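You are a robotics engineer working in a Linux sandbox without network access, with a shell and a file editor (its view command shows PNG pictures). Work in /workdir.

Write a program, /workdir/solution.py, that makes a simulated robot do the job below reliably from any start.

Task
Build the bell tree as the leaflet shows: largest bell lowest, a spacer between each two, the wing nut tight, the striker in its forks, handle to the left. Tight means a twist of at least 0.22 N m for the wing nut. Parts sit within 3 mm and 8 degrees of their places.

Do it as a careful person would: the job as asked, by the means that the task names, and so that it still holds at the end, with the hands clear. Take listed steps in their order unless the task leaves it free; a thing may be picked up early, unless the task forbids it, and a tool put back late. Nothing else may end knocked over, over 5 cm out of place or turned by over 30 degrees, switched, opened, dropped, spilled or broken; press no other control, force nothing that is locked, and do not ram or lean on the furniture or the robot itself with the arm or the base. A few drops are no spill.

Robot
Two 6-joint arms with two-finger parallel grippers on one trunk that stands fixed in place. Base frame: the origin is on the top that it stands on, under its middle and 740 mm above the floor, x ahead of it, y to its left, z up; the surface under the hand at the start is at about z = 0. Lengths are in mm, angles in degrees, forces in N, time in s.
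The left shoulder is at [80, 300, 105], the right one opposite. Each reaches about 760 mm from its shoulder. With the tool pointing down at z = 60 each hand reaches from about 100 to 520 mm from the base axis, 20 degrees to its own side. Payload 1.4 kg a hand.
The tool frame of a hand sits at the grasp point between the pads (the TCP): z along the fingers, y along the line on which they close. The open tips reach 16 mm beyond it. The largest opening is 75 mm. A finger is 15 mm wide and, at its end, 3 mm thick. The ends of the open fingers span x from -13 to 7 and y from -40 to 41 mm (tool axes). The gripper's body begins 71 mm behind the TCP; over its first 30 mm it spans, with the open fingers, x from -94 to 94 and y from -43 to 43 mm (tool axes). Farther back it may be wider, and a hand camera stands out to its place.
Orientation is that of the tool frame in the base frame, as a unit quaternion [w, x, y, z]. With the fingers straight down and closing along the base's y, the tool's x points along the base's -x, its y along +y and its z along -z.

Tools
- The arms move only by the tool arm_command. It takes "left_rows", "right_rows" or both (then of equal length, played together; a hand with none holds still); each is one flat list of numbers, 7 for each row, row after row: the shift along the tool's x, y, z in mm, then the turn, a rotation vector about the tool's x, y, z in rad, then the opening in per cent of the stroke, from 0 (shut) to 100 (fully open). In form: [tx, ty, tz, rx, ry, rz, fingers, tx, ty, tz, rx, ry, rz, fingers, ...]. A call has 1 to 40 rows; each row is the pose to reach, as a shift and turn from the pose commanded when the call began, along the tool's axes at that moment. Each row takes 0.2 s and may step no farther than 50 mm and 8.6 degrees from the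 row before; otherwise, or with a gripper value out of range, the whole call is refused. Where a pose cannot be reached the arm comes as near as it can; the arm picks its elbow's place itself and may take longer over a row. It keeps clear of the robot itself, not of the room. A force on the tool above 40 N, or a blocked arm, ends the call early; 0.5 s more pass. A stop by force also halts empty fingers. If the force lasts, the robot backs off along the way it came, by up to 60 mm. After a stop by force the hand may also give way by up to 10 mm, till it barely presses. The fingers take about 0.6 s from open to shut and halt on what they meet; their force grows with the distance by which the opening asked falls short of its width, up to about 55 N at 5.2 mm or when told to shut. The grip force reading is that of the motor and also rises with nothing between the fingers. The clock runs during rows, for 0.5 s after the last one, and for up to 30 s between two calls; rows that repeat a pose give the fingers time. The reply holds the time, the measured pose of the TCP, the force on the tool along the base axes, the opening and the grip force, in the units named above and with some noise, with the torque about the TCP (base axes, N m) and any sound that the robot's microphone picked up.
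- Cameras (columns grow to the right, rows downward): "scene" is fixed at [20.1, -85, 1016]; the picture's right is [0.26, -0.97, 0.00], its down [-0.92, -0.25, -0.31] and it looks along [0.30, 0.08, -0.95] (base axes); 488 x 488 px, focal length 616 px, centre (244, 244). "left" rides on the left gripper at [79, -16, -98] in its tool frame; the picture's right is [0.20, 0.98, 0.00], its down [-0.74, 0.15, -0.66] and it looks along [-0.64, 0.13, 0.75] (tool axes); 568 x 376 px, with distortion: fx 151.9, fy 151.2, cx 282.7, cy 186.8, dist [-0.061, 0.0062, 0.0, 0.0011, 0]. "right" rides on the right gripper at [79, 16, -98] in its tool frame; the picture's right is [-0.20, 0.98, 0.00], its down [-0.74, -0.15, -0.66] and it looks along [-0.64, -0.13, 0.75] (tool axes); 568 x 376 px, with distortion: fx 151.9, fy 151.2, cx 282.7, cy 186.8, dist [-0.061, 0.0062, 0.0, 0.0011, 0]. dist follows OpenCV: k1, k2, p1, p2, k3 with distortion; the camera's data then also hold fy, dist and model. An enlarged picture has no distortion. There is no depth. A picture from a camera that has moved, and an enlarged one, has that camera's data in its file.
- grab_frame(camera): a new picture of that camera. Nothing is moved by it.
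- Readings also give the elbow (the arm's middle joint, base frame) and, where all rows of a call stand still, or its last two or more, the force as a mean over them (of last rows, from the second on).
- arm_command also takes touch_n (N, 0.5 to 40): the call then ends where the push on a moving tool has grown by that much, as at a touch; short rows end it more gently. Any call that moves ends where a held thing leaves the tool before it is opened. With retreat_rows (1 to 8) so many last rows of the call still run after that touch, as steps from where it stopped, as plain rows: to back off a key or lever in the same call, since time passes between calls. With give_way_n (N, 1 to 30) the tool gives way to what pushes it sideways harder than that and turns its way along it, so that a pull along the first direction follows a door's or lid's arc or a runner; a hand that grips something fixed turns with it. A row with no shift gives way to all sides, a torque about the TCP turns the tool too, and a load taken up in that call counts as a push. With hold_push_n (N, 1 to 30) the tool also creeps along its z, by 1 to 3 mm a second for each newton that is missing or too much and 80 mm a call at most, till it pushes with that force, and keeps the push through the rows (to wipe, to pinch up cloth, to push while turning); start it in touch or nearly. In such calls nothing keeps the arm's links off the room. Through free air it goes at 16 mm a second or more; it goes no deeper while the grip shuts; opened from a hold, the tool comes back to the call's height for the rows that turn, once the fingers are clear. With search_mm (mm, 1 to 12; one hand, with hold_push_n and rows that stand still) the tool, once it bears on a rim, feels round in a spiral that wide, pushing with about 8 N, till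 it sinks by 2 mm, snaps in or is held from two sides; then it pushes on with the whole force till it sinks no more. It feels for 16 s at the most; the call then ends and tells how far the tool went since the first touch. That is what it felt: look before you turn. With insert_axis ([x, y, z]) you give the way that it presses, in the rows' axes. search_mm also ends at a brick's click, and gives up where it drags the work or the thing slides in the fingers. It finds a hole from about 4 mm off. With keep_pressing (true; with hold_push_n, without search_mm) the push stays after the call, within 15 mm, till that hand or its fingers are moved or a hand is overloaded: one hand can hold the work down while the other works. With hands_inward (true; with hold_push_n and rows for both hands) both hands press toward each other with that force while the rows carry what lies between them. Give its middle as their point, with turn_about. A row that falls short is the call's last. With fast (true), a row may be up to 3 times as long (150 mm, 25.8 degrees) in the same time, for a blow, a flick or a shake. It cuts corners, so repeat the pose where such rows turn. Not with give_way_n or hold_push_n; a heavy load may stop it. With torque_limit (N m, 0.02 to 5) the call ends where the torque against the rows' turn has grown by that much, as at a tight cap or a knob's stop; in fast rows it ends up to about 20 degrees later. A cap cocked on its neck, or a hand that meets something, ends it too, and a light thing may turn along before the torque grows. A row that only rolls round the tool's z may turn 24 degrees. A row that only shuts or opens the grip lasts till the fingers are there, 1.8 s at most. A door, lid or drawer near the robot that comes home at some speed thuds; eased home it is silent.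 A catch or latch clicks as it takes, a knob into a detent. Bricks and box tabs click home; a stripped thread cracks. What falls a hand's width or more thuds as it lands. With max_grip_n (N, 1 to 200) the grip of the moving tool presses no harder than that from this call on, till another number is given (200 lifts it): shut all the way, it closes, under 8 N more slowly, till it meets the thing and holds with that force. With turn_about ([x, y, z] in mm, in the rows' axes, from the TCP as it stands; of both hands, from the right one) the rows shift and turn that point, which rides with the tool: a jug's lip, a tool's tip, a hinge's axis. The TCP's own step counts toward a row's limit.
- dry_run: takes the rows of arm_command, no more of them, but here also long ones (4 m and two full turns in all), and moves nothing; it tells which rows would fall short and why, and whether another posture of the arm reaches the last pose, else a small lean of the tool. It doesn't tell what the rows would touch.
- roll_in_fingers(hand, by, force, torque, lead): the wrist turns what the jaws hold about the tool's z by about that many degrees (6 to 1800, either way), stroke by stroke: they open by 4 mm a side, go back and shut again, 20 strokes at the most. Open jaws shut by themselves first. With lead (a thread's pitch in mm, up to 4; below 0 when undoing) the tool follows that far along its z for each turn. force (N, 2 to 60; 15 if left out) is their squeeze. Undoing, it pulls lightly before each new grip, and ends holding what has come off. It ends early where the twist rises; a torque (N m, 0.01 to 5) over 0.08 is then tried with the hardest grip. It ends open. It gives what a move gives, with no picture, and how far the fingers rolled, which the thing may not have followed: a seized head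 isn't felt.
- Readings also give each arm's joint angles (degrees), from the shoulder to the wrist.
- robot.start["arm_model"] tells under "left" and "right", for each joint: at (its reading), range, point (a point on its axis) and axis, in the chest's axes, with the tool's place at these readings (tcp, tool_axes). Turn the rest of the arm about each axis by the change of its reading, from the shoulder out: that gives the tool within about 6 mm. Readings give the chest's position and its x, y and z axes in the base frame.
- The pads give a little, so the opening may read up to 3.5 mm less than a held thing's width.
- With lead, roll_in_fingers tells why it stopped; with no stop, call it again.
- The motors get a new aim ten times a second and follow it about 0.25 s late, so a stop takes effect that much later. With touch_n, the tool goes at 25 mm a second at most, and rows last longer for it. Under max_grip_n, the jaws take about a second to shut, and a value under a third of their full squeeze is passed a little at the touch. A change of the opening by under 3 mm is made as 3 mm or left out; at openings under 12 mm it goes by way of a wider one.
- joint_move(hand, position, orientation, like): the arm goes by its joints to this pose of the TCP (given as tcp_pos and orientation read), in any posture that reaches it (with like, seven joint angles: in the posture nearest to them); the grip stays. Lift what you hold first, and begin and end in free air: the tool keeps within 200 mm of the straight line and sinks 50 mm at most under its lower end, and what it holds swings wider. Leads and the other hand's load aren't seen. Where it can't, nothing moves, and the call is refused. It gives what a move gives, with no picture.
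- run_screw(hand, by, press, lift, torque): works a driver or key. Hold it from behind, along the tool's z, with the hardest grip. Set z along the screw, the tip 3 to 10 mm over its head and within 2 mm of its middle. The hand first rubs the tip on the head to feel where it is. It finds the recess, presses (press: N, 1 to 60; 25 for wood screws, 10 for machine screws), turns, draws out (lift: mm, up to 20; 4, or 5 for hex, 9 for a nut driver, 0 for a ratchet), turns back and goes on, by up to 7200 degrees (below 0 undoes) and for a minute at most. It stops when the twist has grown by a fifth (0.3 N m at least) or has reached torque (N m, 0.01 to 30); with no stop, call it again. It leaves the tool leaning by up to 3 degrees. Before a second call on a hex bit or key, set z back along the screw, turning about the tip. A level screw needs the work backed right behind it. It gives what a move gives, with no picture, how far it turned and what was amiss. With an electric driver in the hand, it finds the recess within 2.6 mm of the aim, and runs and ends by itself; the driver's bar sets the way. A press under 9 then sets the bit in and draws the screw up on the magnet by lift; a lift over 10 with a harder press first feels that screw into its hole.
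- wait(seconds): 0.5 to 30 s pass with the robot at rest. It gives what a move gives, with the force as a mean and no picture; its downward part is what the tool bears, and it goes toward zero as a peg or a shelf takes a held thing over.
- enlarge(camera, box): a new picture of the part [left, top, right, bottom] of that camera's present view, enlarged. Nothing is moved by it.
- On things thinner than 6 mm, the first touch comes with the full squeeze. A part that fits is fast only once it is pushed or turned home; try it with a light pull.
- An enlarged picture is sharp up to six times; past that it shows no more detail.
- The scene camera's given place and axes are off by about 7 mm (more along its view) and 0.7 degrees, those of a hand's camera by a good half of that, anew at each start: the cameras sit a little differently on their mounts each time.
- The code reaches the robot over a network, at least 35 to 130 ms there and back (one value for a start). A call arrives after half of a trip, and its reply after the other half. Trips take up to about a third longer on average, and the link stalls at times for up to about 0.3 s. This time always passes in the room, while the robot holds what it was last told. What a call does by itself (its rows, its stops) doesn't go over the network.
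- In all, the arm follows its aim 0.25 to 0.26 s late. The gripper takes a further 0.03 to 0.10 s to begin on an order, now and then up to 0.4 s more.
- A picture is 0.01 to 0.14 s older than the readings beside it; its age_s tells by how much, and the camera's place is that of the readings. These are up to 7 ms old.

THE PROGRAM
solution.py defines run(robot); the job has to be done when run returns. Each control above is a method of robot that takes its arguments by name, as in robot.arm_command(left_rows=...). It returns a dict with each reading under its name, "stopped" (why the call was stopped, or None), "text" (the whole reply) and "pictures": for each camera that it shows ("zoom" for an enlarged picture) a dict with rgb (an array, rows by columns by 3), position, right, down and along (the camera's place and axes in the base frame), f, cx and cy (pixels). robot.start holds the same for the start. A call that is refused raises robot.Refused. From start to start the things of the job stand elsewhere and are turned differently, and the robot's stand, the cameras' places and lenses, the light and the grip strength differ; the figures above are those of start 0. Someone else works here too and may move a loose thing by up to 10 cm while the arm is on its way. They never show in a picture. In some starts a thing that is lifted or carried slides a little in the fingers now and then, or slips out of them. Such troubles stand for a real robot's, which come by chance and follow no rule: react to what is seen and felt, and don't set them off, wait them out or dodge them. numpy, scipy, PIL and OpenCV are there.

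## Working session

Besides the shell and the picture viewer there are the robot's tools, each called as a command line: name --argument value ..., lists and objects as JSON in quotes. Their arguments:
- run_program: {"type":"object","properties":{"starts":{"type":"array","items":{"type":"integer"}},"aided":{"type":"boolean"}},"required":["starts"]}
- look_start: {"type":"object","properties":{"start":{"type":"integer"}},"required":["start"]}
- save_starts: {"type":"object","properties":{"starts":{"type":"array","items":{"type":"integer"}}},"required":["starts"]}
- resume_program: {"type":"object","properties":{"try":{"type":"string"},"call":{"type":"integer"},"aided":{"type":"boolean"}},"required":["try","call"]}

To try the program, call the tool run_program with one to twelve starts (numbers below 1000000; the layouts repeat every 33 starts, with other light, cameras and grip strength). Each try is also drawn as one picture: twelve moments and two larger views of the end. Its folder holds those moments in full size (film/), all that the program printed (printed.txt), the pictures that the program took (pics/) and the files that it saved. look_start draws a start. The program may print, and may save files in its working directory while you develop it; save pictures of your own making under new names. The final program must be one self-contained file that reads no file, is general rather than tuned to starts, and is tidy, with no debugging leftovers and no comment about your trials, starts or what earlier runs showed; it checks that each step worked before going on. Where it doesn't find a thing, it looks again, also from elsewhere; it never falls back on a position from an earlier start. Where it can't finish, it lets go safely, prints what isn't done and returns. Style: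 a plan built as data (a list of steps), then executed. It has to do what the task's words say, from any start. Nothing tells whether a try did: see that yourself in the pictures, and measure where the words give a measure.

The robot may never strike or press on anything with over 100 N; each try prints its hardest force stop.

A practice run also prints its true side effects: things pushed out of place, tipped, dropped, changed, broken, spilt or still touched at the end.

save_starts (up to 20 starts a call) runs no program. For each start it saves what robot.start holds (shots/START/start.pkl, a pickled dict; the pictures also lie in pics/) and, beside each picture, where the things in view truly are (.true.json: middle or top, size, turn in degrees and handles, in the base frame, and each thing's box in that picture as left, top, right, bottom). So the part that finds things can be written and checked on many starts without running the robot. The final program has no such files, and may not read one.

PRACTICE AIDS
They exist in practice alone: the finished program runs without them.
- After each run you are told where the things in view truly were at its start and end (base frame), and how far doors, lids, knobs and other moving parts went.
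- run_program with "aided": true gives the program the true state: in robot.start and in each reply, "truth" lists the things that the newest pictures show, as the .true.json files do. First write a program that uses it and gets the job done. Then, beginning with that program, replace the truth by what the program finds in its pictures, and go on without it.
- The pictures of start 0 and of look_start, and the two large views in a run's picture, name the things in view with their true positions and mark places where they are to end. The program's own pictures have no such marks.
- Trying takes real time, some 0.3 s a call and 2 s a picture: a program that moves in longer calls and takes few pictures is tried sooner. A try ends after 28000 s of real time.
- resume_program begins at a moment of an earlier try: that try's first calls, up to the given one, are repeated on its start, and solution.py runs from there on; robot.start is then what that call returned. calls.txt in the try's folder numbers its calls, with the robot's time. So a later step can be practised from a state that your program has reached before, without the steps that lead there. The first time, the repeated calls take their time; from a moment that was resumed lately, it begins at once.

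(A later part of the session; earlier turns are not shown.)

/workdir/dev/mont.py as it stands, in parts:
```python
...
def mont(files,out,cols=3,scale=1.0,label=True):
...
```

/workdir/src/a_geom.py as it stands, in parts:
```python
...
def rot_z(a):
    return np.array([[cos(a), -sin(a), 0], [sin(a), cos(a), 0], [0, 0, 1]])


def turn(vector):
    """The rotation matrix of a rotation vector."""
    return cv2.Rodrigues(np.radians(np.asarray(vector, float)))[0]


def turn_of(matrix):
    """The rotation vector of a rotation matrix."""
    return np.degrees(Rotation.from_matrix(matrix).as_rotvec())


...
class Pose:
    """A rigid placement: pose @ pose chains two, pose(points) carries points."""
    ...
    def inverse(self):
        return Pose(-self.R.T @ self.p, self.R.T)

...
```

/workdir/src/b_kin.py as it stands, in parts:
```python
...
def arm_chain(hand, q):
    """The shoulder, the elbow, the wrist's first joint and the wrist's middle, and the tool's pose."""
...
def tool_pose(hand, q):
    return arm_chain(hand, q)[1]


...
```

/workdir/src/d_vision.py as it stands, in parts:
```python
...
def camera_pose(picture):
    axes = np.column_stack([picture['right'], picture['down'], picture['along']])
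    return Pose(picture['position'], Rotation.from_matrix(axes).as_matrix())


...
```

```bash
cd /workdir && cat src/c_shapes.py src/d_vision.py
```

```text
# ---------------------------------------------------------------- the parts' shapes

class Piece:
    """A convex piece of a part, with the kind of edge that its outline makes in a picture.

    A piece hides the outlines of the other pieces of its layer and of the layers below.
    """

    def __init__(self, points, edge, layer=0, weight=1.0):
        self.points = np.asarray(points, float)
        self.edge, self.layer, self.weight = edge, layer, weight


def lathe(profile, count=48, centre=(0, 0, 0)):
    """Points on the rings (radius, height) of a round body."""
    a = np.arange(count) * 360.0 / count
    return np.vstack([np.c_[r * cos(a), r * sin(a), np.full(count, z)] for r, z in profile]) + centre


def block(xs, ys, zs):
    return np.array(list(itertools.product(xs, ys, zs)), float)


def chamfered(radius, low, high, by):
    return [(radius - by, low), (radius, low + by), (radius, high - by), (radius - by, high)]


BELL_WIDTHS = (96, 88, 80, 72, 64, 56)
BOSS_HEIGHT, BOSS_RADIUS, BELL_BORE_LENGTH, BORE_RADIUS = 9.0, 10.0, 11.0, 4.5
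SPACER_HEIGHT, SPACER_RADIUS = 10.0, 9.5
PLATE = np.array([85.0, 68.5, 14.0])
ROD = np.array([0.0, 13.5, 0.0])
ROD_TOP, THREAD_FOOT, SLEEVE_TOP = 178.0, 166.0, 50.0
FORK_X, FORK_Y, FORK_FLOOR, FORK_TOP = 35.0, -52.5, 24.0, 36.0


def bell_height(width):
    return 11.0 + width / 4


def bell_shape(width):
    """A bell, with the origin at the middle of its rim."""
    top, t = bell_height(width), np.linspace(0, 85, 18)
    dome = np.c_[width / 2 * cos(t) ** 0.57, (top - BOSS_HEIGHT) * sin(t) ** 1.25]
    return [Piece(lathe(dome, 72), 'gold'),
            Piece(lathe(chamfered(BOSS_RADIUS, top - BOSS_HEIGHT - 1, top, 0.8)), 'gold'),
            Piece(lathe([(BORE_RADIUS, top)]), 'dark', layer=1)]


def spacer_shape():
    return [Piece(lathe(chamfered(SPACER_RADIUS, 0, SPACER_HEIGHT, 0.7)), 'red')]


def plate_points():
    ball = unit(block(*[(-1, 0, 1)] * 3)) * 1.5
    x, y, z = PLATE - 1.5
    return (block((-x, x), (-y, y), (1.5, z))[:, None] + ball).reshape(-1, 3)


def fork_pieces():
    pieces = []
    for x in (-FORK_X, FORK_X):
        xs = (x - 4, x + 4)
        pieces.append(block(xs, (FORK_Y - 9, FORK_Y + 9), (PLATE[2], FORK_FLOOR)))
        for s in (-1, 1):
            pieces.append(np.vstack([block(xs, (FORK_Y + 4 * s, FORK_Y + 9 * s), (FORK_FLOOR - 1, FORK_TOP - 4)),
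                                     block(xs, (FORK_Y + 7 * s, FORK_Y + 9 * s), (FORK_TOP,))]))
    return [Piece(points, 'bright', layer=1, weight=0.5) for points in pieces]


def rod_piece(low):
    return Piece(lathe([(4, low), (4, ROD_TOP - 1.3), (2.7, ROD_TOP)], 48, ROD), 'any', layer=9)


def stand_shape():
    return [Piece(plate_points(), 'dark'), *fork_pieces(),
            Piece(lathe([(18, 18)], 72, ROD), 'bright', layer=1),
            Piece(lathe([(9, 18), (9, SLEEVE_TOP)], 48, ROD), 'any', layer=2, weight=0.5),
            rod_piece(SLEEVE_TOP)]


# ---------------------------------------------------------------- pictures

MIXES = {'gold': (0.5, 0.5, -1.0), 'red': (1.0, -1.0, 0.0), 'metal': (1.0, 0.0, -1.0)}


class View:
    """A picture without distortion and the pose of its camera."""

    def __init__(self, picture, pose=None):
        self.rgb = np.asarray(picture['rgb'], np.float32)
        self.pose = pose or camera_pose(picture)
        self.f = float(picture['f'])
        self.centre = np.array([picture['cx'], picture['cy']], float) - 0.5
        self.shape = self.rgb.shape[:2]
        self.hidden = np.zeros(self.shape, np.uint8)
        self.maps = {}

    def depth(self, points):
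        return (np.asarray(points, float) - self.pose.p) @ self.pose.R[:, 2]

    def project(self, points):
        v = (np.asarray(points, float) - self.pose.p) @ self.pose.R
        return v[..., :2] / np.maximum(v[..., 2:], 5.0) * self.f + self.centre

    def rays(self, pixels):
        v = (np.asarray(pixels, float) - self.centre) / self.f
        return unit(np.concatenate([v, np.ones_like(v[..., :1])], -1) @ self.pose.R.T)

    def on_level(self, pixels, height):
        rays = self.rays(pixels)
        return self.pose.p + rays * (height - self.pose.p[2]) / np.minimum(rays[..., 2:], -1e-3)

    def within(self, pixels, border=2):
        pixels = np.asarray(pixels)
        return ((pixels >= border) & (pixels <= np.array(self.shape[::-1]) - 1 - border)).all(-1)

    def outline(self, points):
        pixels = np.clip(self.project(points), -2e4, 2e4).astype(np.float32)
        return cv2.convexHull(pixels)[:, 0]

    def mask(self, points):
        mask = np.zeros(self.shape, np.uint8)
        if self.depth(points).max() > 5:
            cv2.fillConvexPoly(mask, np.round(self.outline(points) * 8).astype(np.int32), 1, shift=3)
        return mask

    def hide(self, points, margin=2):
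        """Leave out of all fits what a convex body covers."""
        disc = cv2.getStructuringElement(cv2.MORPH_ELLIPSE, (2 * margin + 1,) * 2)
        self.hidden |= cv2.dilate(self.mask(points), disc)

    def shown(self, pixels):
        u = np.clip(np.round(pixels).astype(int), 0, np.array(self.shape[::-1]) - 1)
        return self.within(pixels) & (self.hidden[u[..., 1], u[..., 0]] == 0)

    def colour(self, name):
        """How much each pixel has of a colour, whatever its brightness."""
        if name not in self.maps:
            r, g, b = cv2.GaussianBlur(self.rgb, (0, 0), 0.8).transpose(2, 0, 1)
            total = r + g + b + 30
            self.maps.update(gold=(np.minimum(r, g) - b) / total, red=(r - 2 * g + b) / total,
                             blue=(b - r) / total, light=(r + g + b) / 3)
        return self.maps[name]

    def edge_map(self, edge):
        """A picture that falls by about 1 across an outline of that kind, from inside to outside."""
        key = ('edge', edge)
        if key not in self.maps:
            if edge in MIXES:
                level = cv2.blur(self.rgb.mean(2), (61, 61)) + 30
                image = self.rgb @ np.float32(MIXES[edge]) / level * (3.0 if edge == 'metal' else 1.5)
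            elif edge == 'any':
                image = np.sqrt(self.rgb + 10) * 0.35
            else:
                image = np.log(self.rgb.mean(2) + 25) * (1.4 if edge == 'bright' else -1.4)
            self.maps[key] = cv2.GaussianBlur(image, (0, 0), 0.7)
        return self.maps[key]


def camera_pose(picture):
    axes = np.column_stack([picture['right'], picture['down'], picture['along']])
    return Pose(picture['position'], Rotation.from_matrix(axes).as_matrix())


def sample(image, pixels):
    pixels = np.asarray(pixels, np.float32)
    return cv2.remap(image, pixels[..., 0], pixels[..., 1], cv2.INTER_LINEAR, borderMode=cv2.BORDER_REPLICATE)


def inside_by(hull, pixels):
    """How far pixels lie inside a convex outline."""
    along = np.roll(hull, -1, 0) - hull
    keep = np.linalg.norm(along, axis=1) > 1e-3
    inward = unit(along[keep])[:, ::-1] * [-1, 1]
    return (pixels @ inward.T - (hull[keep] * inward).sum(1)).min(1, initial=1e6)


def trace(view, pieces, pose, spacing=5.0):
    """Points along the visible outline of each piece: (piece, points in the part's frame, pixels, normals)."""
    outlines = []
    for piece in pieces:
        world = pose(piece.points)
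        if view.depth(world).min() > 10:
            pixels = view.project(world)
            order = cv2.convexHull(pixels.astype(np.float32), returnPoints=False)[:, 0]
            if len(order) > 2:
                outlines.append((piece, order, pixels[order], view.depth(world[order])))
    traced = []
    for piece, order, hull, depth in outlines:
        if not piece.edge:
            continue
        along = np.roll(hull, -1, 0) - hull
        length = np.linalg.norm(along, axis=1) + 1e-9
        ends = np.cumsum(length)
        count = int(np.clip(ends[-1] / spacing, 12, 400))
        at = (np.arange(count) + 0.5) * ends[-1] / count
        i = np.searchsorted(ends, at)
        j = (i + 1) % len(order)
        share = 1 - (ends[i] - at) / length[i]
        pixels = hull[i] + along[i] * share[:, None]
        share = (share * depth[i] / (share * depth[i] + (1 - share) * depth[j]))[:, None]
        points = piece.points[order[i]] * (1 - share) + piece.points[order[j]] * share
        normals = unit(along[i])[:, ::-1] * [1, -1]
        keep = view.shown(pixels)
        for other, _, cover, _ in outlines:
            if other is not piece and other.layer >= piece.layer:
                keep &= inside_by(cover, pixels) < -1.5
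        if keep.any():
            traced.append((piece, points[keep], pixels[keep], normals[keep]))
    return traced


def edge_offsets(view, edge, pixels, normals, reach):
    """How far along each normal the edge lies, and how strong it is."""
    steps = np.arange(-reach - 1, reach + 1.01, 0.5)
    lines = pixels[:, None] + steps[None, :, None] * normals[:, None]
    across = normals[:, None, ::-1] * [1, -1]
    image = view.edge_map(edge)
    profile = sum(sample(image, lines + across * k) for k in (-1.5, 0, 1.5)) / 3
    fall = profile[:, :-2] - profile[:, 2:]
    fall = np.linalg.norm(fall, axis=2) if edge == 'any' else fall
    steps = steps[1:-1]
    peak = (fall[:, 1:-1] >= fall[:, :-2]) & (fall[:, 1:-1] > fall[:, 2:])
    merit = peak * np.sqrt(np.maximum(fall[:, 1:-1], 0)) * np.exp(-0.7 * (steps[1:-1] / reach) ** 2)
    i, k = np.arange(len(pixels)), merit.argmax(1) + 1
    a, b, c = fall[i, k - 1], fall[i, k], fall[i, k + 1]
    offsets = steps[k] + np.clip(0.25 * (a - c) / np.minimum(a - 2 * b + c, -1e-6), -0.3, 0.3)
    return offsets, np.where(merit.max(1) > 0, b, 0.0)


class Fit:
    """A part's pose as fitted to pictures, with the share of its outline that was found."""

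    def __init__(self, pose, support, count, spread, shares):
        self.pose, self.support, self.count, self.spread, self.shares = pose, support, count, spread, shares


def fit_outline(views, pieces, start, slack, prior=None, anchor=(0, 0, 0), reaches=(10, 6, 4, 2.5, 2, 2)):
    """Move a part until its outline lies on the edges in the pictures.

    slack: how far the anchor (x, y, z) and the turn (about x, y, z) may be from the prior pose.
    """
    prior, pose, firm = prior or start, start, 1 / np.asarray(slack, float) ** 2
    normal, shares = np.diag(firm), {}
    for reach in reaches:
        pivot, rows, misses, weights, shares = pose(anchor), [], [], [], {}
        for view in views:
            for piece, points, pixels, normals in trace(view, pieces, pose):
                offsets, strength = edge_offsets(view, piece.edge, pixels, normals, reach)
                world = pose(points)
                local = (world - view.pose.p) @ view.pose.R
                slope = np.c_[normals, -(normals * local[:, :2]).sum(1) / local[:, 2]] * view.f / local[:, 2:]
                slope = slope @ view.pose.R.T
                rows.append(np.c_[slope, np.radians(np.cross(world - pivot, slope))])
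                misses.append(offsets)
                weights.append(np.clip((strength - 0.02) / 0.06, 0, 1) * piece.weight)
                shares.setdefault(piece, []).extend((strength > 0.03) & (np.abs(offsets) < 1.2))
        if not rows:
            break
        rows, misses, weights = np.vstack(rows), np.concatenate(misses), np.concatenate(weights)
        away = np.r_[pivot - prior(anchor), turn_of(pose.R @ prior.R.T)]
        step = np.zeros(6)
        for scale in (1.0, 0.5, 0.3, 0.25):
            w = weights / (1 + ((misses - rows @ step) / (scale * reach)) ** 2) ** 2 / (0.45 * reach) ** 2
            normal = rows.T @ (rows * w[:, None]) + np.diag(firm)
            step = np.linalg.solve(normal, rows.T @ (w * misses) - firm * away)
        pose = pose.turned(turn(step[3:]), pivot).shifted(step[:3])
    found = np.concatenate([[]] + list(shares.values()))
    return Fit(pose, found.mean() if len(found) else 0.0, int(found.sum()), np.linalg.inv(normal),
               {piece: float(np.mean(hits)) for piece, hits in shares.items()})


def slide_outline(view, pieces, pose, reach, blur=2.5):
    """Swing a part about the camera, by up to reach pixels, to where its outline meets the most edge."""
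    step = max(1, int(blur))
    shifts = block(range(-reach, reach + 1, step), range(-reach, reach + 1, step), [0])[:, :2]
    merit, middle, slopes = np.zeros(len(shifts)), [], {}
    for piece, _, pixels, normals in trace(view, pieces, pose, spacing=8.0):
        if piece.edge not in slopes:
            image = cv2.GaussianBlur(view.edge_map(piece.edge), (0, 0), blur) * blur * 0.3
            slopes[piece.edge] = cv2.Sobel(image, -1, 1, 0), cv2.Sobel(image, -1, 0, 1)
        at = shifts[:, None] + pixels
        du, dv = (np.atleast_3d(sample(image, at)) for image in slopes[piece.edge])
        rise, cross = (du * n[:, :1] + dv * n[:, 1:] for n in (normals, normals[:, ::-1] * [1, -1]))
        fall = np.linalg.norm(rise, axis=2) if piece.edge == 'any' else -rise[..., 0]
        merit += (np.clip(fall - np.linalg.norm(cross, axis=2), 0, 0.5) * view.shown(at)).sum(1) * piece.weight
        middle.append(pixels)
    if not middle:
        return pose
    middle = np.vstack(middle).mean(0)
    best = shifts[np.argmax(merit * (1 - 0.15 * (shifts ** 2).sum(1) / reach ** 2))]
    return pose.turned(swing(view.rays(middle), view.rays(middle + best)), view.pose.p)
```

```bash
cd /workdir && cat dev/base.py dev/lib.py dev/cal.py dev/mont.py solution.py
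```

```text
import sys,time,pickle; sys.path.insert(0,'/workdir/dev')
from kin import *
import cv2
np.set_printoptions(precision=2,suppress=True,linewidth=170)
def quat(R): x,y,z,w=Ro.from_matrix(R).as_quat(); return [float(w),float(x),float(y),float(z)]
def rot(q): return Ro.from_quat([q[1],q[2],q[3],q[0]]).as_matrix()
class A:
    def __init__(s,robot,h):
        s.r=robot;s.h=h;s.last=robot.start; s.cp,s.cR=s.pose(); s.g=s.last[h+'_opening']/0.75
    def pose(s): return np.array(s.last[s.h+'_tcp_pos']),rot(s.last[s.h+'_orientation'])
    def q(s): return np.delete(s.last[s.h+'_joint angles'],2)
    def f(s): return np.array(s.last.get(s.h+'_mean force',s.last[s.h+'_ft_force']))
    def jm(s,p,R):
        s.last=s.r.joint_move(hand=s.h,position=[float(v) for v in p],orientation=quat(R)); s.cp,s.cR=np.array(p,float),R
    def rows(s,poses,hold=1,**kw):
        out=[]
        for p,R in list(poses)+[poses[-1]]*hold:
            out+=list(s.cR.T@(p-s.cp))+list(Ro.from_matrix(s.cR.T@R).as_rotvec())+[min(100,s.g)]
        s.last=s.r.arm_command(**{s.h+'_rows':[float(v) for v in out]},**kw); s.cp,s.cR=np.array(poses[-1][0],float),poses[-1][1]
        if s.last['stopped']: print('STOPPED',s.last['stopped'])
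    def line(s,p,R=None,step=30,hold=1,**kw):
        R=s.cR if R is None else R; p=np.array(p,float); rv=Ro.from_matrix(s.cR.T@R).as_rotvec()
        n=int(max(1,np.ceil(np.linalg.norm(p-s.cp)/step),np.ceil(np.degrees(np.linalg.norm(rv))/8)))
        s.rows([(s.cp+(p-s.cp)*k/n,s.cR@Ro.from_rotvec(rv*k/n).as_matrix()) for k in range(1,n+1)],hold,**kw)
    def wait(s,t=0.5): s.last=s.r.wait(seconds=t)
    def rep(s,tag=''):
        p,R=s.pose(); print(tag,'t%.1f'%s.last['t'],'dp',p-s.cp,'dq',s.q()-ik(s.h,s.cp,s.cR),'f',s.f())
def cam_of(h,p,R):
    s=SIDE[h]
    C=np.array([[0.20*s,0.98,0.0],[-0.74,0.15*s,-0.66],[-0.64,0.13*s,0.75]]).T
    return p+R@[79,-16*s,-98],R@C
def box_for(h,p,R,pt,zoom):
    c,C=cam_of(h,p,R); v=C.T@(np.array(pt)-c); x,y=v[0]/v[2],v[1]/v[2]; r2=x*x+y*y; d=1-0.061*r2+0.0062*r2*r2
    u,w=282.7+151.9*x*d,186.8+151.2*y*d; W,H=284/zoom,188/zoom
    u=np.clip(u,W,568-W); w=np.clip(w,H,376-H)
    return [int(u-W),int(w-H),int(u+W),int(w+H)]
def look(a,pt,zoom,log=None,tag=''):
    r=a.r.enlarge(camera=a.h,box=box_for(a.h,*a.pose(),pt,zoom)); 
    if log is not None: log.append(dict(tag=tag,pic=r['pictures']['zoom'],pose=a.pose(),q=a.q(),truth=r.get('truth'),h=a.h))
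    return r['pictures']['zoom']
import glob,sys,pickle,json
sys.path.insert(0,'/workdir/dev')
for _f in sorted(glob.glob('/workdir/src/*.py')): exec(compile(open(_f).read(),_f,'exec'))
from mont import mont
np.set_printoptions(precision=2,suppress=True,linewidth=170)
def draw(view,pieces,pose,s=2,im=None,col=(0,0,255),crop=False):
    if im is None:
        im=view.rgb[:,:,::-1].copy(); im[view.hidden>0]=im[view.hidden>0]*0.8+[50,0,50]
        im=cv2.resize(im.clip(0,255).astype(np.uint8),None,fx=s,fy=s,interpolation=cv2.INTER_CUBIC)
    allp=[]
    for piece,P,u,n in trace(view,pieces,pose):
        off,st=edge_offsets(view,piece.edge,u,n,2); allp.append(u)
        for a,o,t in zip(u,off,st): cv2.circle(im,tuple(int(v) for v in (a+.5)*s),1,(0,255,0) if t>.03 and abs(o)<1.2 else col,-1)
    if crop and allp:
        u=np.vstack(allp)*s; a=np.maximum(u.min(0)-20,0).astype(int); b=(u.max(0)+20).astype(int); im=im[a[1]:b[1],a[0]:b[0]]
    return im
from lib import *
log=pickle.load(open('runs/009_start0/log.pkl','rb'))
T=Pose([368,7,0],rot_z(-159)); S=stand_shape(); out=[];ims=[]
for i,l in enumerate(log):
    if l['tag']!='stand': continue
    v,w=View(l['pic']),View(log[i+1]['pic']); w.pose=v.pose
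    best=None
    for rz_ in (-4,0,4):
        p=slide_outline(v,S[:1],T.turned(rot_z(rz_),T.p),36,3)
        f=fit_outline([v],S[:-1],p,[15,15,15,3,3,3],anchor=(0,0,150),reaches=(12,8,6,4,3,2))
        if best is None or f.count>best.count: best=f
    f0=best
    f=fit_outline([v,w],S,best.pose,[15,15,15,3,3,3],anchor=(0,0,150),reaches=(8,6,4,3,2,2,2))
    tip=f.pose(ROD+[0,0,178])
    print(i,l['h'],l['q'],'tip',tip-T(ROD+[0,0,178]),'d0',f0.pose(ROD+[0,0,178])-tip,'rot',turn_of(f.pose.R@T.R.T),'sup %.2f %d'%(f.support,f.count))
    out.append(dict(h=l['h'],q=l['q'],read=Pose(*l['pose']),seen=v.pose.inverse()@f.pose,cam=v.pose,sup=f.support,e=l['e']))
    ims+=[draw(v,S,f.pose,1),draw(w,S,f.pose,1)]
pickle.dump([{k:((v.p,v.R) if isinstance(v,Pose) else v) for k,v in o.items()} for o in out],open('dev/cal.pkl','wb'))
mont(ims[:6]+ims[-6:],'dev/m.png',4,0.8)
import sys,cv2,numpy as np
def mont(files,out,cols=3,scale=1.0,label=True):
    ims=[cv2.imread(f) if isinstance(f,str) else f for f in files]
    ims=[cv2.resize(i,None,fx=scale,fy=scale,interpolation=cv2.INTER_CUBIC if scale>1 else cv2.INTER_AREA) for i in ims]
    H=max(i.shape[0] for i in ims);W=max(i.shape[1] for i in ims)
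    rows=(len(ims)+cols-1)//cols
    o=np.zeros((rows*H,cols*W,3),np.uint8)
    for k,i in enumerate(ims):
        o[k//cols*H:k//cols*H+i.shape[0],k%cols*W:k%cols*W+i.shape[1]]=i
        if label and isinstance(files[k],str): cv2.putText(o,files[k].split('/')[-1][:-4],(k%cols*W+3,k//cols*H+12),0,0.45,(0,0,255),1)
    cv2.imwrite(out,o)
if __name__=='__main__':
    mont(sys.argv[4:],sys.argv[1],int(sys.argv[2]),float(sys.argv[3]))
import sys; sys.path.insert(0,'/workdir/dev')
from base import *
def run(robot):
    log=[]
    a=A(robot,'left'); b=A(robot,'right')
    def go(arm,p,psi,t): 
        q=ik(arm.h,np.array(p,float),aim(psi,t))
        if margin(q)<2: print('skip',p,psi,t); return False
        try: arm.jm(p,aim(psi,t))
        except robot.Refused as e:
            print('refused',p,psi,t,q,robot.dry_run(**{arm.h+'_rows':[float(v) for v in list(arm.cR.T@(p-arm.cp))+list(Ro.from_matrix(arm.cR.T@aim(psi,t)).as_rotvec())+[100]]})['text']); return False
        arm.wait(1); return True
    def tips(arm):
        for g in (100,50,0):
            arm.g=g; arm.line(arm.cp,hold=3); p,R=arm.pose(); look(arm,p+R@[0,0,12],4.5,log,'tips%d'%g); log[-1]['open']=arm.last[arm.h+'_opening']
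        arm.g=100; arm.line(arm.cp,hold=3)
    go(a,[250,400,150],20,0); tips(a)
    go(b,[250,-450,150],-20,0); tips(b)
    # parts
    for p,psi,t,tag,z in (([427,324,30],0,35,'bell88',3.5),([426,174,25],-10,35,'bell72',4),([288,333,5],0,35,'spacer',6),([186,219,9],-30,30,'nutside',6),([186,219,9],-90,20,'nutside',6),([186,219,9],-30,0,'nutside',6),([186,219,9],20,10,'nutside',6)):
        p=np.array(p,float)
        if go(a,p+[0,0,60]-rz(psi)@[0,0,0],psi,t): look(a,p,z,log,tag)
    go(a,[300,300,200],0,35)
    for p,psi,t,tag,z in (([400,-170,30],10,35,'bell96',3.3),([307,-288,28],0,20,'bell80',3.5),([459,-291,25],0,35,'bell64',4),([299,-172,22],30,35,'bell56',4.5),([160,-180,7],70,10,'striker',2.3),([160,-180,7],0,0,'striker',2.3)):
        p=np.array(p,float)
        if go(b,p+[0,0,60],psi,t): look(b,p,z,log,tag)
    go(b,[300,-300,200],0,35)
    # the left fingers from the side, seen by the right camera
    go(a,[250,120,200],-45,30); a.g=30; a.line(a.cp,hold=3)
    go(b,[190,0,215],50,45); p,R=a.pose(); look(b,p-R[:,2]*10,6,log,'finger'); log[-1]['other']=a.pose(); look(b,p-R[:,2]*60,2.5,log,'finger'); log[-1]['other']=a.pose()
    a.g=100; a.line(a.cp,hold=3)
    go(b,[300,-300,200],0,35); go(a,[300,300,200],0,35)
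    rod=np.array([373,-6,0.]); rs=np.random.RandomState(1)
    for arm in (a,b):
        s=SIDE[arm.h]; n=0
        while n<16:
            psi=-45*s+rs.uniform(-60,60); t=rs.uniform(0,45); z=rs.uniform(130,280); d=rs.uniform(10,90)+(110 if z<225 else 0)
            p=rod+[0,0,z]-rz(psi)@[d,rs.uniform(-30,30),0]; R=aim(psi,t)
            if margin(ik(arm.h,p,R))<4 or p[1]*s<-30: continue
            if n: arm.line(arm.cp*[1,1,0]+[0,0,240],aim(np.degrees(np.arctan2(arm.cp[1]-300*s,arm.cp[0]-60)),40))
            if not go(arm,p,psi,t): continue
            n+=1
            look(arm,rod+[0,0,40],1.5,log,'stand'); log[-1]['f']=arm.f(); log[-1]['e']=arm.q()-ik(arm.h,p,R)
            look(arm,rod+[0,0,160],5,log,'tip')
        go(arm,[300,300*s,230],0,35)
    pickle.dump(log,open('log.pkl','wb'))
```

```bash
cd /workdir && python3 dev/mont.py dev/m.png 3 1.0 start0/pics/000_scene.png start0/pics/000_left.png start0/pics/000_right.png && cat shots/0/pics/000_scene.true.json | head -c 5000
```

```text
{"time_s": 0.0, "things": [{"name": "bell tree stand", "centre": [368.0, 7.0, 89.0], "size": [170.0, 137.0, 178.0], "yaw": -159.0, "tilt": 0, "foot_top_z": [0.0, 178.0], "box": [211, 189, 301, 291]}, {"name": "cup bell", "centre": [400.0, -170.0, 18.0], "size": [96.0, 96.0, 35.0], "yaw": -91.0, "tilt": 0, "foot_top_z": [0.0, 35.0], "box": [330, 222, 386, 275]}, {"name": "spacer", "centre": [152.0, 54.0, 5.0], "size": [19.0, 19.0, 10.0], "yaw": -121.0, "tilt": 0, "foot_top_z": [0.0, 10.0], "box": [187, 347, 200, 360]}, {"name": "cup bell", "centre": [427.0, 324.0, 17.0], "size": [88.0, 88.0, 33.0], "yaw": -125.0, "tilt": 0, "foot_top_z": [0.0, 33.0], "box": [71, 148, 119, 192]}, {"name": "spacer", "centre": [251.0, 159.0, 5.0], "size": [19.0, 19.0, 10.0], "yaw": -77.0, "tilt": 0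, "foot_top_z": [0.0, 10.0], "box": [145, 275, 157, 287]}, {"name": "cup bell", "centre": [307.0, -288.0, 16.0], "size": [80.0, 80.0, 31.0], "yaw": -7.0, "tilt": 0, "foot_top_z": [0.0, 31.0], "box": [393, 292, 442, 340]}, {"name": "spacer", "centre": [323.0, 151.0, 5.0], "size": [19.0, 19.0, 10.0], "yaw": 88.0, "tilt": 0, "foot_top_z": [0.0, 10.0], "box": [162, 238, 174, 250]}, {"name": "cup bell", "centre": [426.0, 174.0, 15.0], "size": [72.0, 72.0, 29.0], "yaw": 132.0, "tilt": 0, "foot_top_z": [0.0, 29.0], "box": [153, 171, 193, 208]}, {"name": "spacer", "centre": [288.0, 333.0, 5.0], "size": [19.0, 19.0, 10.0], "yaw": -54.0, "tilt": 0, "foot_top_z": [0.0, 10.0], "box": [56, 232, 69, 244]}, {"name": "cup bell", "centre": [459.0, -291.0, 14.0], "size": [64.0, 64.0, 27.0], "yaw": -70.0, "tilt": 0, "foot_top_z": [0.0, 27.0], "box": [415, 216, 452, 251]}, {"name": "spacer", "centre": [110.0, 234.0, 5.0], "size": [19.0, 19.0, 10.0], "yaw": -125.0, "tilt": 0, "foot_top_z": [0.0, 10.0], "box": [75, 344, 88, 356]}, {"name": "cup bell", "centre": [299.0, -172.0, 13.0], "size": [56.0, 56.0, 25.0], "yaw": -81.0, "tilt": 0, "foot_top_z": [0.0, 25.0], "box": [331, 287, 364, 320]}, {"name": "striker", "centre": [160.0, -180.0, 7.0], "size": [175.0, 15.0, 17.0], "yaw": -106.0, "tilt": 30, "foot_top_z": [-4.0, 18.0], "box": [285, 353, 386, 419]}, {"name": "wing nut", "centre": [186.0, 219.0, 9.0], "size": [42.0, 17.0, 21.0], "yaw": 178.0, "tilt": 90, "foot_top_z": [0.0, 17.0], "box": [95, 295, 113, 320]}, {"name": "leaflet", "centre": [598.0, 23.0, 133.0], "size": [420.0, 193.0, 265.0], "yaw": -89.0, "tilt": 0, "foot_top_z": [0.0, 265.0], "box": [155, 0, 432, 195]}]}
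```

View /workdir/dev/m.png

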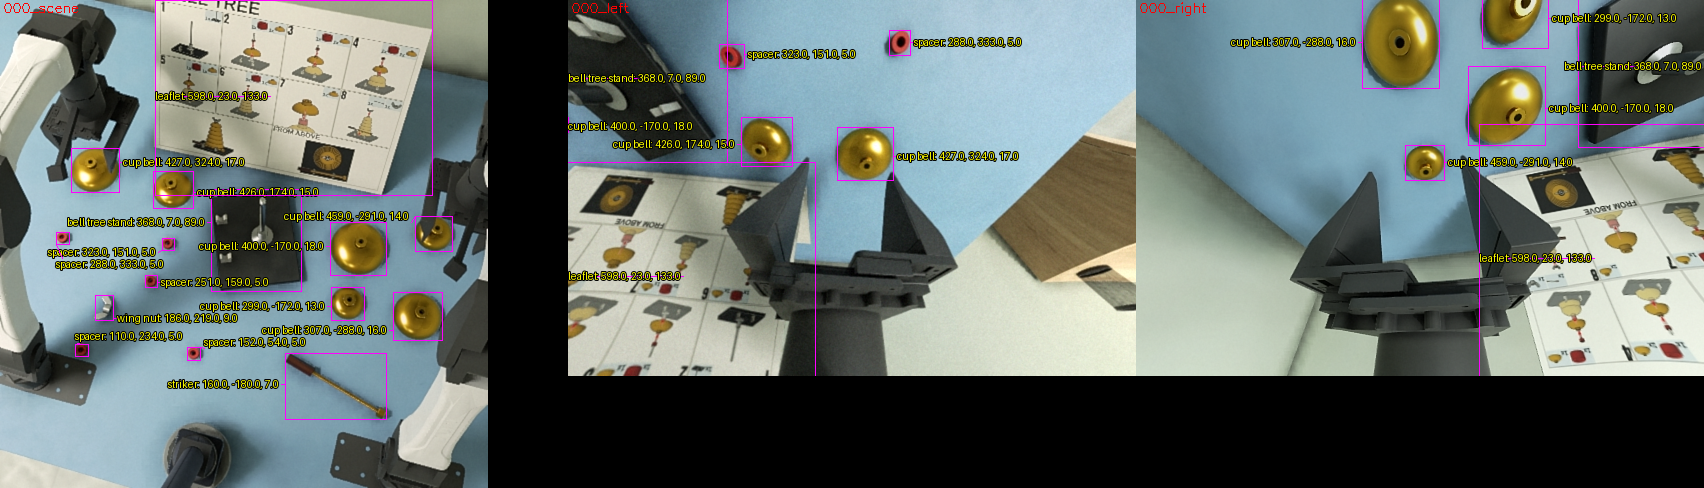

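```bash
cd /workdir && cat > dev/errfit.py <<'EOF'
from lib import *
D=pickle.load(open('dev/cal.pkl','rb'))
def fk(h,q,dq): return tool_pose(h,q+dq)
def grav(h,q):
    # crude gravity torques from point masses
    def U(q):
        pts,T=arm_chain(h,q)
        return 9.81e-3*(1.3*(pts[0][2]+pts[1][2])/2+0.9*(pts[1][2]*0.4+pts[2][2]*.6)+0.45*pts[2][2]+0.4*pts[3][2]+0.8*T([-44,0,-100])[2])
    return np.array([(U(q+e*.01)-U(q-e*.01))/np.radians(.02) for e in np.eye(6)])
for h in ('left','right'):
    d=[x for x in D if x['h']==h and x['sup']>0.8]
    mount=Pose(*d[0]['read']).inverse()@Pose(*d[0]['cam'])
    print(h,len(d),mount.p,mount.R.T.round(3).tolist())
    print('mount spread',np.std([(Pose(*x['read']).inverse()@Pose(*x['cam'])).p for x in d],0))
    for mode in ('off','off+grav','off+grav+play','off+grav+gain'):
        def res(x):
            out=[]
            S=Pose([368+x[0],7+x[1],0],rot_z(-159+x[2]))
            M=mount@Pose(x[3:6],turn(x[6:9]))
            for l in d:
                dq=x[9:15].copy()
                if 'grav' in mode: dq-=x[15:21]*grav(h,l['q'])
                if 'play' in mode: dq+=x[21:27]*np.sign(l['e'])
                if 'gain' in mode: dq+=x[21:27]*(l['q']-[0,20,80,50,90,0])/50
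                P=fk(h,l['q'],dq)@M@Pose(*l['seen'])
                a=ROD+[0,0,150]
                out+=list((P(a)-S(a))/0.5)+list(turn_of(P.R@S.R.T)/0.2)
            return np.r_[out,x[:3]/.4,x[3:6]/3,x[6:9]/.4,x[9:15]/4,x[15:21]/1,x[21:27]/1]
        r=least_squares(res,np.zeros(27)); x=r.x
        e=r.fun[:6*len(d)].reshape(-1,6)*[.5,.5,.5,.2,.2,.2]
        print(mode,'rms',np.sqrt((e**2).mean(0)),'\n  S',x[:3],'mount',x[3:9],'\n  off',x[9:15],'grav',x[15:21],'3rd',x[21:27])
    print(np.array([grav(h,l['q']) for l in d])[:4])
EOF
python3 dev/errfit.py
```

```text
left 15 [ 78.77 -15.33 -97.75] [[0.201, 0.98, -0.001], [-0.74, 0.151, -0.656], [-0.642, 0.133, 0.755]]
mount spread [0.4  0.25 0.2 ]
off rms [1.58 1.13 1.48 0.28 0.31 0.33] 
  S [-2.59  2.24  1.19] mount [-0.64  0.7  -2.88 -0.39 -0.    0.08] 
  off [-0.85  0.91 -0.12  2.99  1.12 -3.44] grav [0. 0. 0. 0. 0. 0.] 3rd [0. 0. 0. 0. 0. 0.]
off+grav rms [1.34 1.04 0.76 0.39 0.36 0.29] 
  S [-1.34  1.04  1.27] mount [-0.92 -3.19  0.4  -0.63 -0.04  0.07] 
  off [-0.9   1.26 -6.51  4.05  1.09 -3.41] grav [0.   0.03 0.83 0.47 1.18 0.  ] 3rd [0. 0. 0. 0. 0. 0.]
off+grav+play rms [1.27 0.88 0.7  0.37 0.32 0.28] 
  S [-1.06  0.75  1.39] mount [-1.16 -2.61  0.02 -0.64  0.02  0.12] 
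  off [-0.83  1.05 -7.44  3.7   1.12 -3.26] grav [-0.    0.08  1.01  0.61  1.01 -0.  ] 3rd [ 0.11  0.06 -0.06 -0.18  0.04  0.08]
off+grav+gain rms [1.08 1.04 0.75 0.34 0.27 0.31] 
  S [-0.91  0.62  1.31] mount [-1.09 -2.68 -0.38 -0.7  -0.02  0.09] 
  off [-0.63  3.57 -9.31  2.69  1.07 -3.39] grav [-0.   -0.19  1.29  1.29 -0.27 -0.  ] 3rd [-0.34  2.07  0.73  2.01 -0.67 -0.19]
[[ 0.   -4.36 -6.12 -0.7  -0.09  0.  ]
 [ 0.   -3.46 -5.99 -0.63 -0.11  0.  ]
 [ 0.   -6.06 -5.5  -0.41  0.06 -0.  ]
 [ 0.   -5.73 -5.79 -0.42  0.31  0.  ]]
right 11 [ 79.48  16.6  -97.88] [[-0.202, 0.979, 0.0], [-0.737, -0.152, -0.658], [-0.645, -0.133, 0.753]]
mount spread [0.15 0.3  0.22]
off rms [0.69 0.86 1.14 0.31 0.33 0.26] 
  S [0.02 0.01 0.04] mount [ 2.16  0.57  4.62 -0.09 -0.39 -0.45] 
  off [-0.55  0.83  0.24  0.09 -1.05 -0.62] grav [0. 0. 0. 0. 0. 0.] 3rd [0. 0. 0. 0. 0. 0.]
off+grav rms [0.69 0.72 1.13 0.3  0.33 0.2 ] 
  S [-0.11 -0.16  0.28] mount [ 1.93  0.43  6.12 -0.29 -0.26 -0.32] 
  off [-0.53  0.55 -0.11  0.5  -0.92 -0.8 ] grav [ 0.    0.03  0.06 -0.06  2.11  0.  ] 3rd [0. 0. 0. 0. 0. 0.]
off+grav+play rms [0.64 0.67 1.06 0.3  0.34 0.18] 
  S [-0.12 -0.18  0.33] mount [ 1.64  0.34  6.38 -0.21 -0.27 -0.32] 
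  off [-0.46  0.34 -1.16  0.44 -0.93 -0.8 ] grav [-0.    0.06  0.24  0.02  1.75  0.  ] 3rd [ 0.05  0.07  0.02 -0.04 -0.01  0.1 ]
off+grav+gain rms [0.69 0.67 1.09 0.3  0.34 0.17] 
  S [-0.09 -0.16  0.37] mount [ 1.52 -0.15  6.63 -0.39 -0.26 -0.3 ] 
  off [-0.3  -0.09  1.26  0.66 -0.89 -0.83] grav [ 0.    0.12 -0.24  0.04  0.35 -0.  ] 3rd [-0.19 -0.5   0.37 -0.   -1.05 -0.1 ]
[[ 0.   -6.84 -5.56 -0.15 -0.01  0.  ]
 [ 0.   -3.39 -5.98 -0.79  0.19  0.  ]
 [ 0.   -2.96 -5.68 -0.66 -0.02  0.  ]
 [ 0.   -3.57 -6.3  -0.89  0.11  0.  ]]
```

```bash
cd /workdir && cat > dev/t1.py <<'EOF'
from lib import *
log=pickle.load(open('runs/009_start0/log.pkl','rb'))
print([(i,l['tag']) for i,l in enumerate(log[:20])])
ims=[np.ascontiguousarray(log[i]['pic']['rgb'][:,:,::-1]) for i in (0,1,2,9,10,11,16,17,18)]
mont(ims,'dev/m.png',3,1.0)
EOF
python3 dev/t1.py; ls runs/009_start0 runs/009_start0/film; python3 -c "
import pickle
s=pickle.load(open('shots/0/start.pkl','rb')); print(s.keys()); print(s['arm_model']['left'])"
```

```text
[(0, 'tips100'), (1, 'tips50'), (2, 'tips0'), (3, 'tips100'), (4, 'tips50'), (5, 'tips0'), (6, 'bell88'), (7, 'bell72'), (8, 'spacer'), (9, 'nutside'), (10, 'nutside'), (11, 'nutside'), (12, 'bell96'), (13, 'bell80'), (14, 'bell64'), (15, 'bell56'), (16, 'striker'), (17, 'finger'), (18, 'finger'), (19, 'stand')]
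runs/009_start0:
calls.txt
film
film.png
log.pkl
pics
printed.txt
solution.py

runs/009_start0/film:
00_0s.png
01_19s.png
02_35s.png
03_52s.png
04_68s.png
05_85s.png
06_97s.png
07_117s.png
08_141s.png
09_167s.png
10_199s.png
11_225s.png
dict_keys(['stopped', 'text', 't', 'left_tcp_pos', 'left_orientation', 'left_ft_force', 'left_moment', 'left_opening', 'left_grip_force', 'left_joint angles', 'left_elbow', 'right_tcp_pos', 'right_orientation', 'right_ft_force', 'right_moment', 'right_opening', 'right_grip_force', 'right_joint angles', 'right_elbow', 'chest position', 'chest axes', 'pictures', 'arm_model'])
{'at': [0.54, 24.72, 0.0, 76.97, 78.45, 89.34, 0.85], 'range': [[-148.0, 173.0], [-88.0, 118.0], [0.0, 0.0], [2.0, 175.0], [-88.0, 88.0], [2.0, 178.0], [-118.0, 118.0]], 'point': [[60.0, 300.0, -40.9], [80.0, 299.8, 0.0], [80.0, 299.8, 0.0], [190.4, 298.7, 239.8], [442.4, 296.4, 249.0], [481.8, 296.0, 174.9], [442.2, 296.0, 139.7]], 'axis': [[0.0, 0.0, -1.0], [0.0095, 1.0, 0.0], [0.0, 0.0, 0.0], [0.0095, 1.0, 0.0], [0.0095, 1.0, 0.0], [1.0, -0.0095, -0.0023], [0.0024, 0.0114, 0.9999]], 'slides': [False, False, False, False, False, False, False], 'tcp': [397.9, 294.2, 8.8], 'tool_axes': [[-1.0, -0.0054, 0.0025], [-0.0055, 0.9999, -0.0114], [-0.0024, -0.0114, -0.9999]]}
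```

View /workdir/dev/m.png

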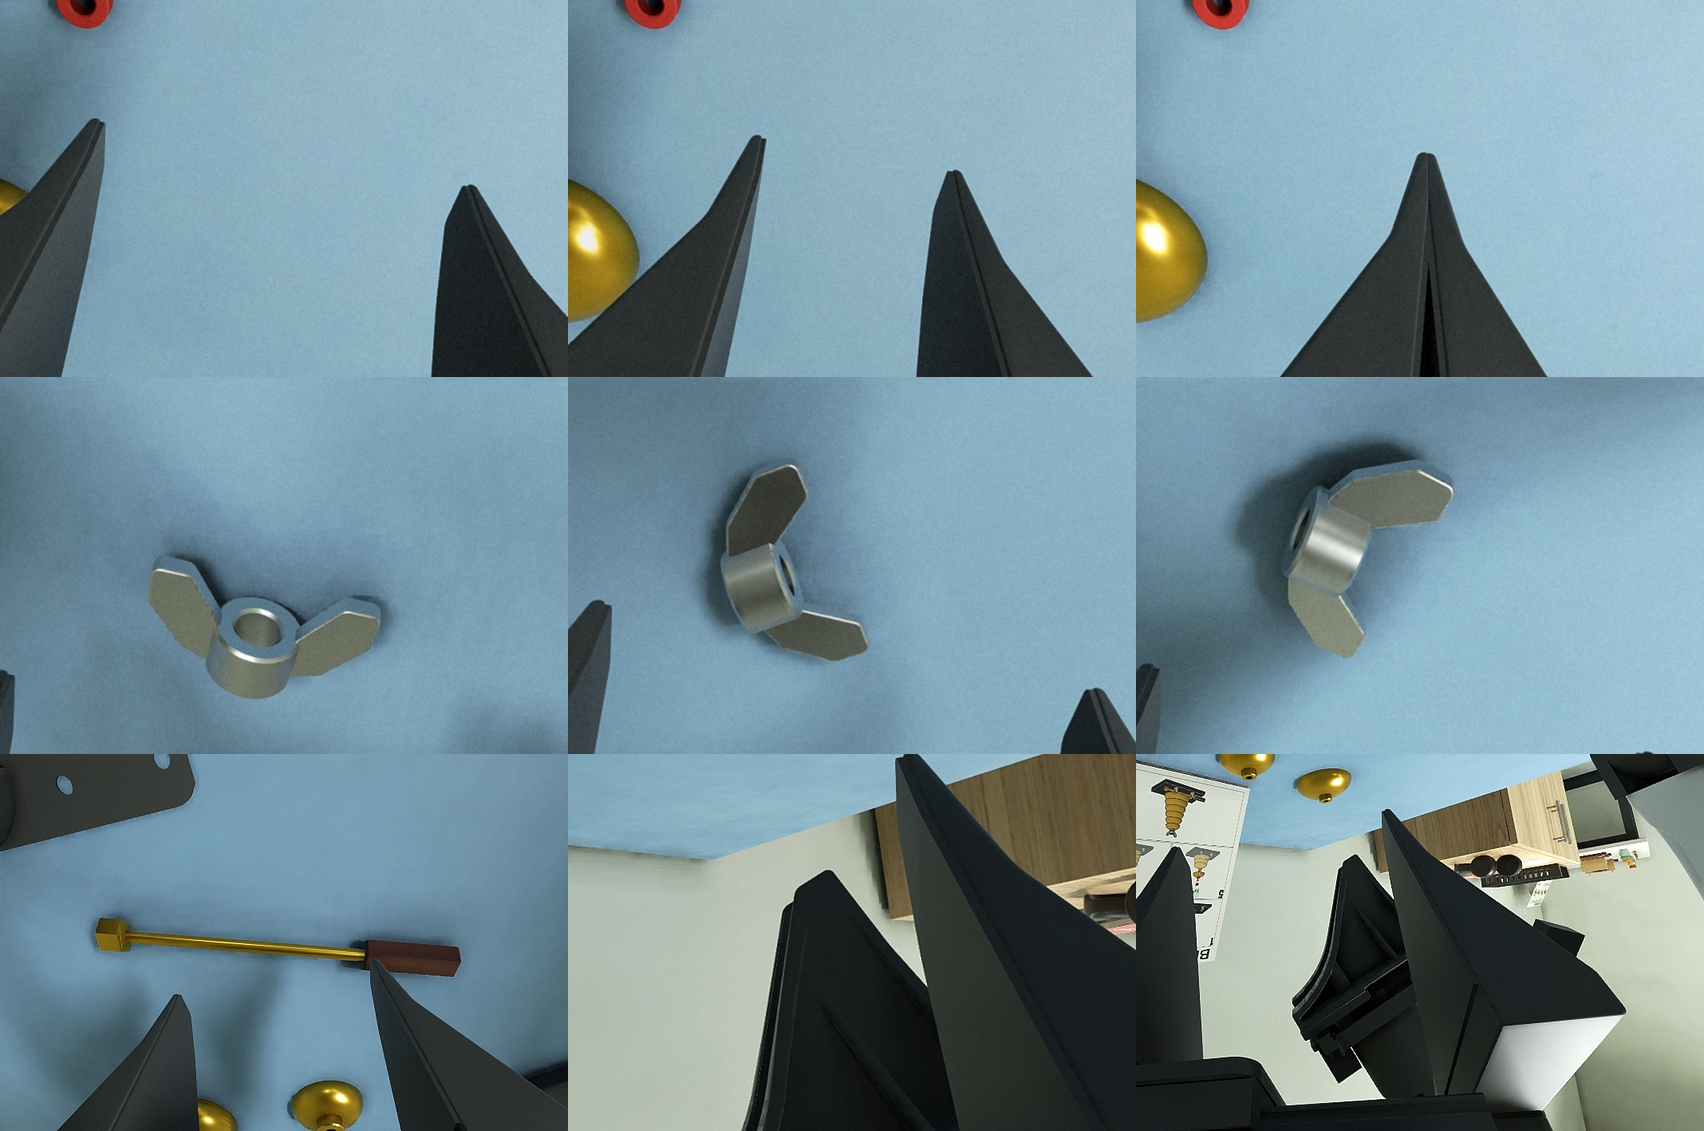

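```bash
cd /workdir && cat > dev/t1.py <<'EOF'
from lib import *
def rd(s,h):
    w,x,y,z=s[h+'_orientation']; return Pose(s[h+'_tcp_pos'],Rotation.from_quat([x,y,z,w]).as_matrix())
for h in ('left','right'):
    M=[];Q=[]
    for k in range(33):
        s=pickle.load(open(f'shots/{k}/start.pkl','rb'))
        m=rd(s,h).inverse()@camera_pose(s['pictures'][h]); M.append(np.r_[m.p,turn_of(m.R)])
        if k<2: print({a:b for a,b in s['pictures'][h].items() if a!='rgb'})
        Q.append(np.r_[s[h+'_tcp_pos'],np.delete(s[h+'_joint angles'],2),s['pictures'][h]['f']])
    M=np.array(M); print(h,M.mean(0),M.std(0)); print(np.array(Q)[[3,4,5,7,8,10,27,31,32]])
log=pickle.load(open('runs/009_start0/log.pkl','rb'))
print({a:b for a,b in log[20]['pic'].items() if a!='rgb'})
EOF
python3 dev/t1.py
```

```text
{'position': array([320.1, 279.2, 211.9]), 'right': array([-0.21,  0.98, -0.01]), 'down': array([0.74, 0.16, 0.65]), 'along': array([ 0.64,  0.13, -0.76]), 'f': 151.9, 'cx': 282.7, 'cy': 186.8, 'fy': 151.2, 'dist': array([-0.06,  0.01,  0.  ,  0.  ,  0.  ]), 'model': 'radial', 'age_s': 0.124}
{'position': array([318.4, 279.5, 216. ]), 'right': array([-0.21,  0.98, -0.01]), 'down': array([0.74, 0.17, 0.65]), 'along': array([ 0.64,  0.13, -0.76]), 'f': 151.9, 'cx': 282.7, 'cy': 186.8, 'fy': 151.2, 'dist': array([-0.06,  0.01,  0.  ,  0.  ,  0.  ]), 'model': 'radial', 'age_s': 0.104}
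left [ 78.62 -16.4  -97.66 -34.34 -27.99  74.71] [0.5  0.6  0.19 0.07 0.07 0.08]
[[307.4 294.8 179.7   0.8 -21.4 111.3  60.9  89.7   1.  151.9]
 [397.6 293.8 126.    0.6  25.   73.7  81.6  89.2   0.7 151.9]
 [398.3 294.8 117.    0.5  24.8  76.1  79.2  89.4   0.9 151.9]
 [397.4 293.9 117.7   0.6  24.8  76.   79.5  89.3   0.8 151.9]
 [304.8 294.1 121.5   0.7   4.  101.4  75.   89.3   0.9 151.9]
 [305.5 294.8 128.3   0.6   3.9  99.9  76.4  89.3   0.8 151.9]
 [305.5 294.3 138.3   0.6   3.8  97.6  78.6  89.2   0.9 151.9]
 [397.5 294.  116.8   0.6  24.8  76.2  79.3  89.4   0.8 151.9]
 [396.6 294.2 117.1   0.6  24.6  76.5  79.2  89.4   0.7 151.9]]
{'position': array([ 319.6, -279.8,  223.4]), 'right': array([0.21, 0.98, 0.01]), 'down': array([ 0.74, -0.16,  0.65]), 'along': array([ 0.63, -0.13, -0.76]), 'f': 151.9, 'cx': 282.7, 'cy': 186.8, 'fy': 151.2, 'dist': array([-0.06,  0.01,  0.  ,  0.  ,  0.  ]), 'model': 'radial', 'age_s': 0.111}
{'position': array([ 321.1, -279.6,  223.6]), 'right': array([0.2 , 0.98, 0.01]), 'down': array([ 0.74, -0.16,  0.65]), 'along': array([ 0.64, -0.13, -0.76]), 'f': 151.9, 'cx': 282.7, 'cy': 186.8, 'fy': 151.2, 'dist': array([-0.06,  0.01,  0.  ,  0.  ,  0.  ]), 'model': 'radial', 'age_s': 0.087}
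right [ 78.73  16.46 -97.55 -29.52 -36.2   96.81] [0.87 0.76 0.48 0.08 0.08 0.07]
[[ 397.7 -303.1  127.9   -0.2   24.8   73.6   81.6   90.5   -0.4  151.9]
 [ 397.7 -294.4  126.9    0.6   25.    73.6   81.6   89.4    0.9  151.9]
 [ 397.8 -294.1  124.8    0.6   25.3   73.6   81.6   89.3    0.9  151.9]
 [ 398.1 -294.2  125.4    0.5   25.3   73.5   81.7   89.3    0.9  151.9]
 [ 397.7 -293.5  124.9    0.6   25.3   73.6   81.6   89.2    0.9  151.9]
 [ 397.5 -294.9  124.5    0.5   25.4   73.7   81.6   89.5    0.9  151.9]
 [ 398.7 -299.3  127.8    0.1   26.2   71.8   83.2   90.     0.5  151.9]
 [ 176.9 -527.1  127.1  -54.8    2.   102.1   76.6   89.8  -54.3  151.9]
 [ 397.7 -294.5  124.5    0.5   25.5   73.6   81.7   89.2    0.7  151.9]]
{'position': array([226.2, 213.4, 175.2]), 'right': array([ 0.69,  0.71, -0.1 ]), 'down': array([ 0.28, -0.13,  0.95]), 'along': array([ 0.67, -0.69, -0.29]), 'f': 733.0, 'cx': 444.2, 'cy': 28.5, 'age_s': 0.108}
```

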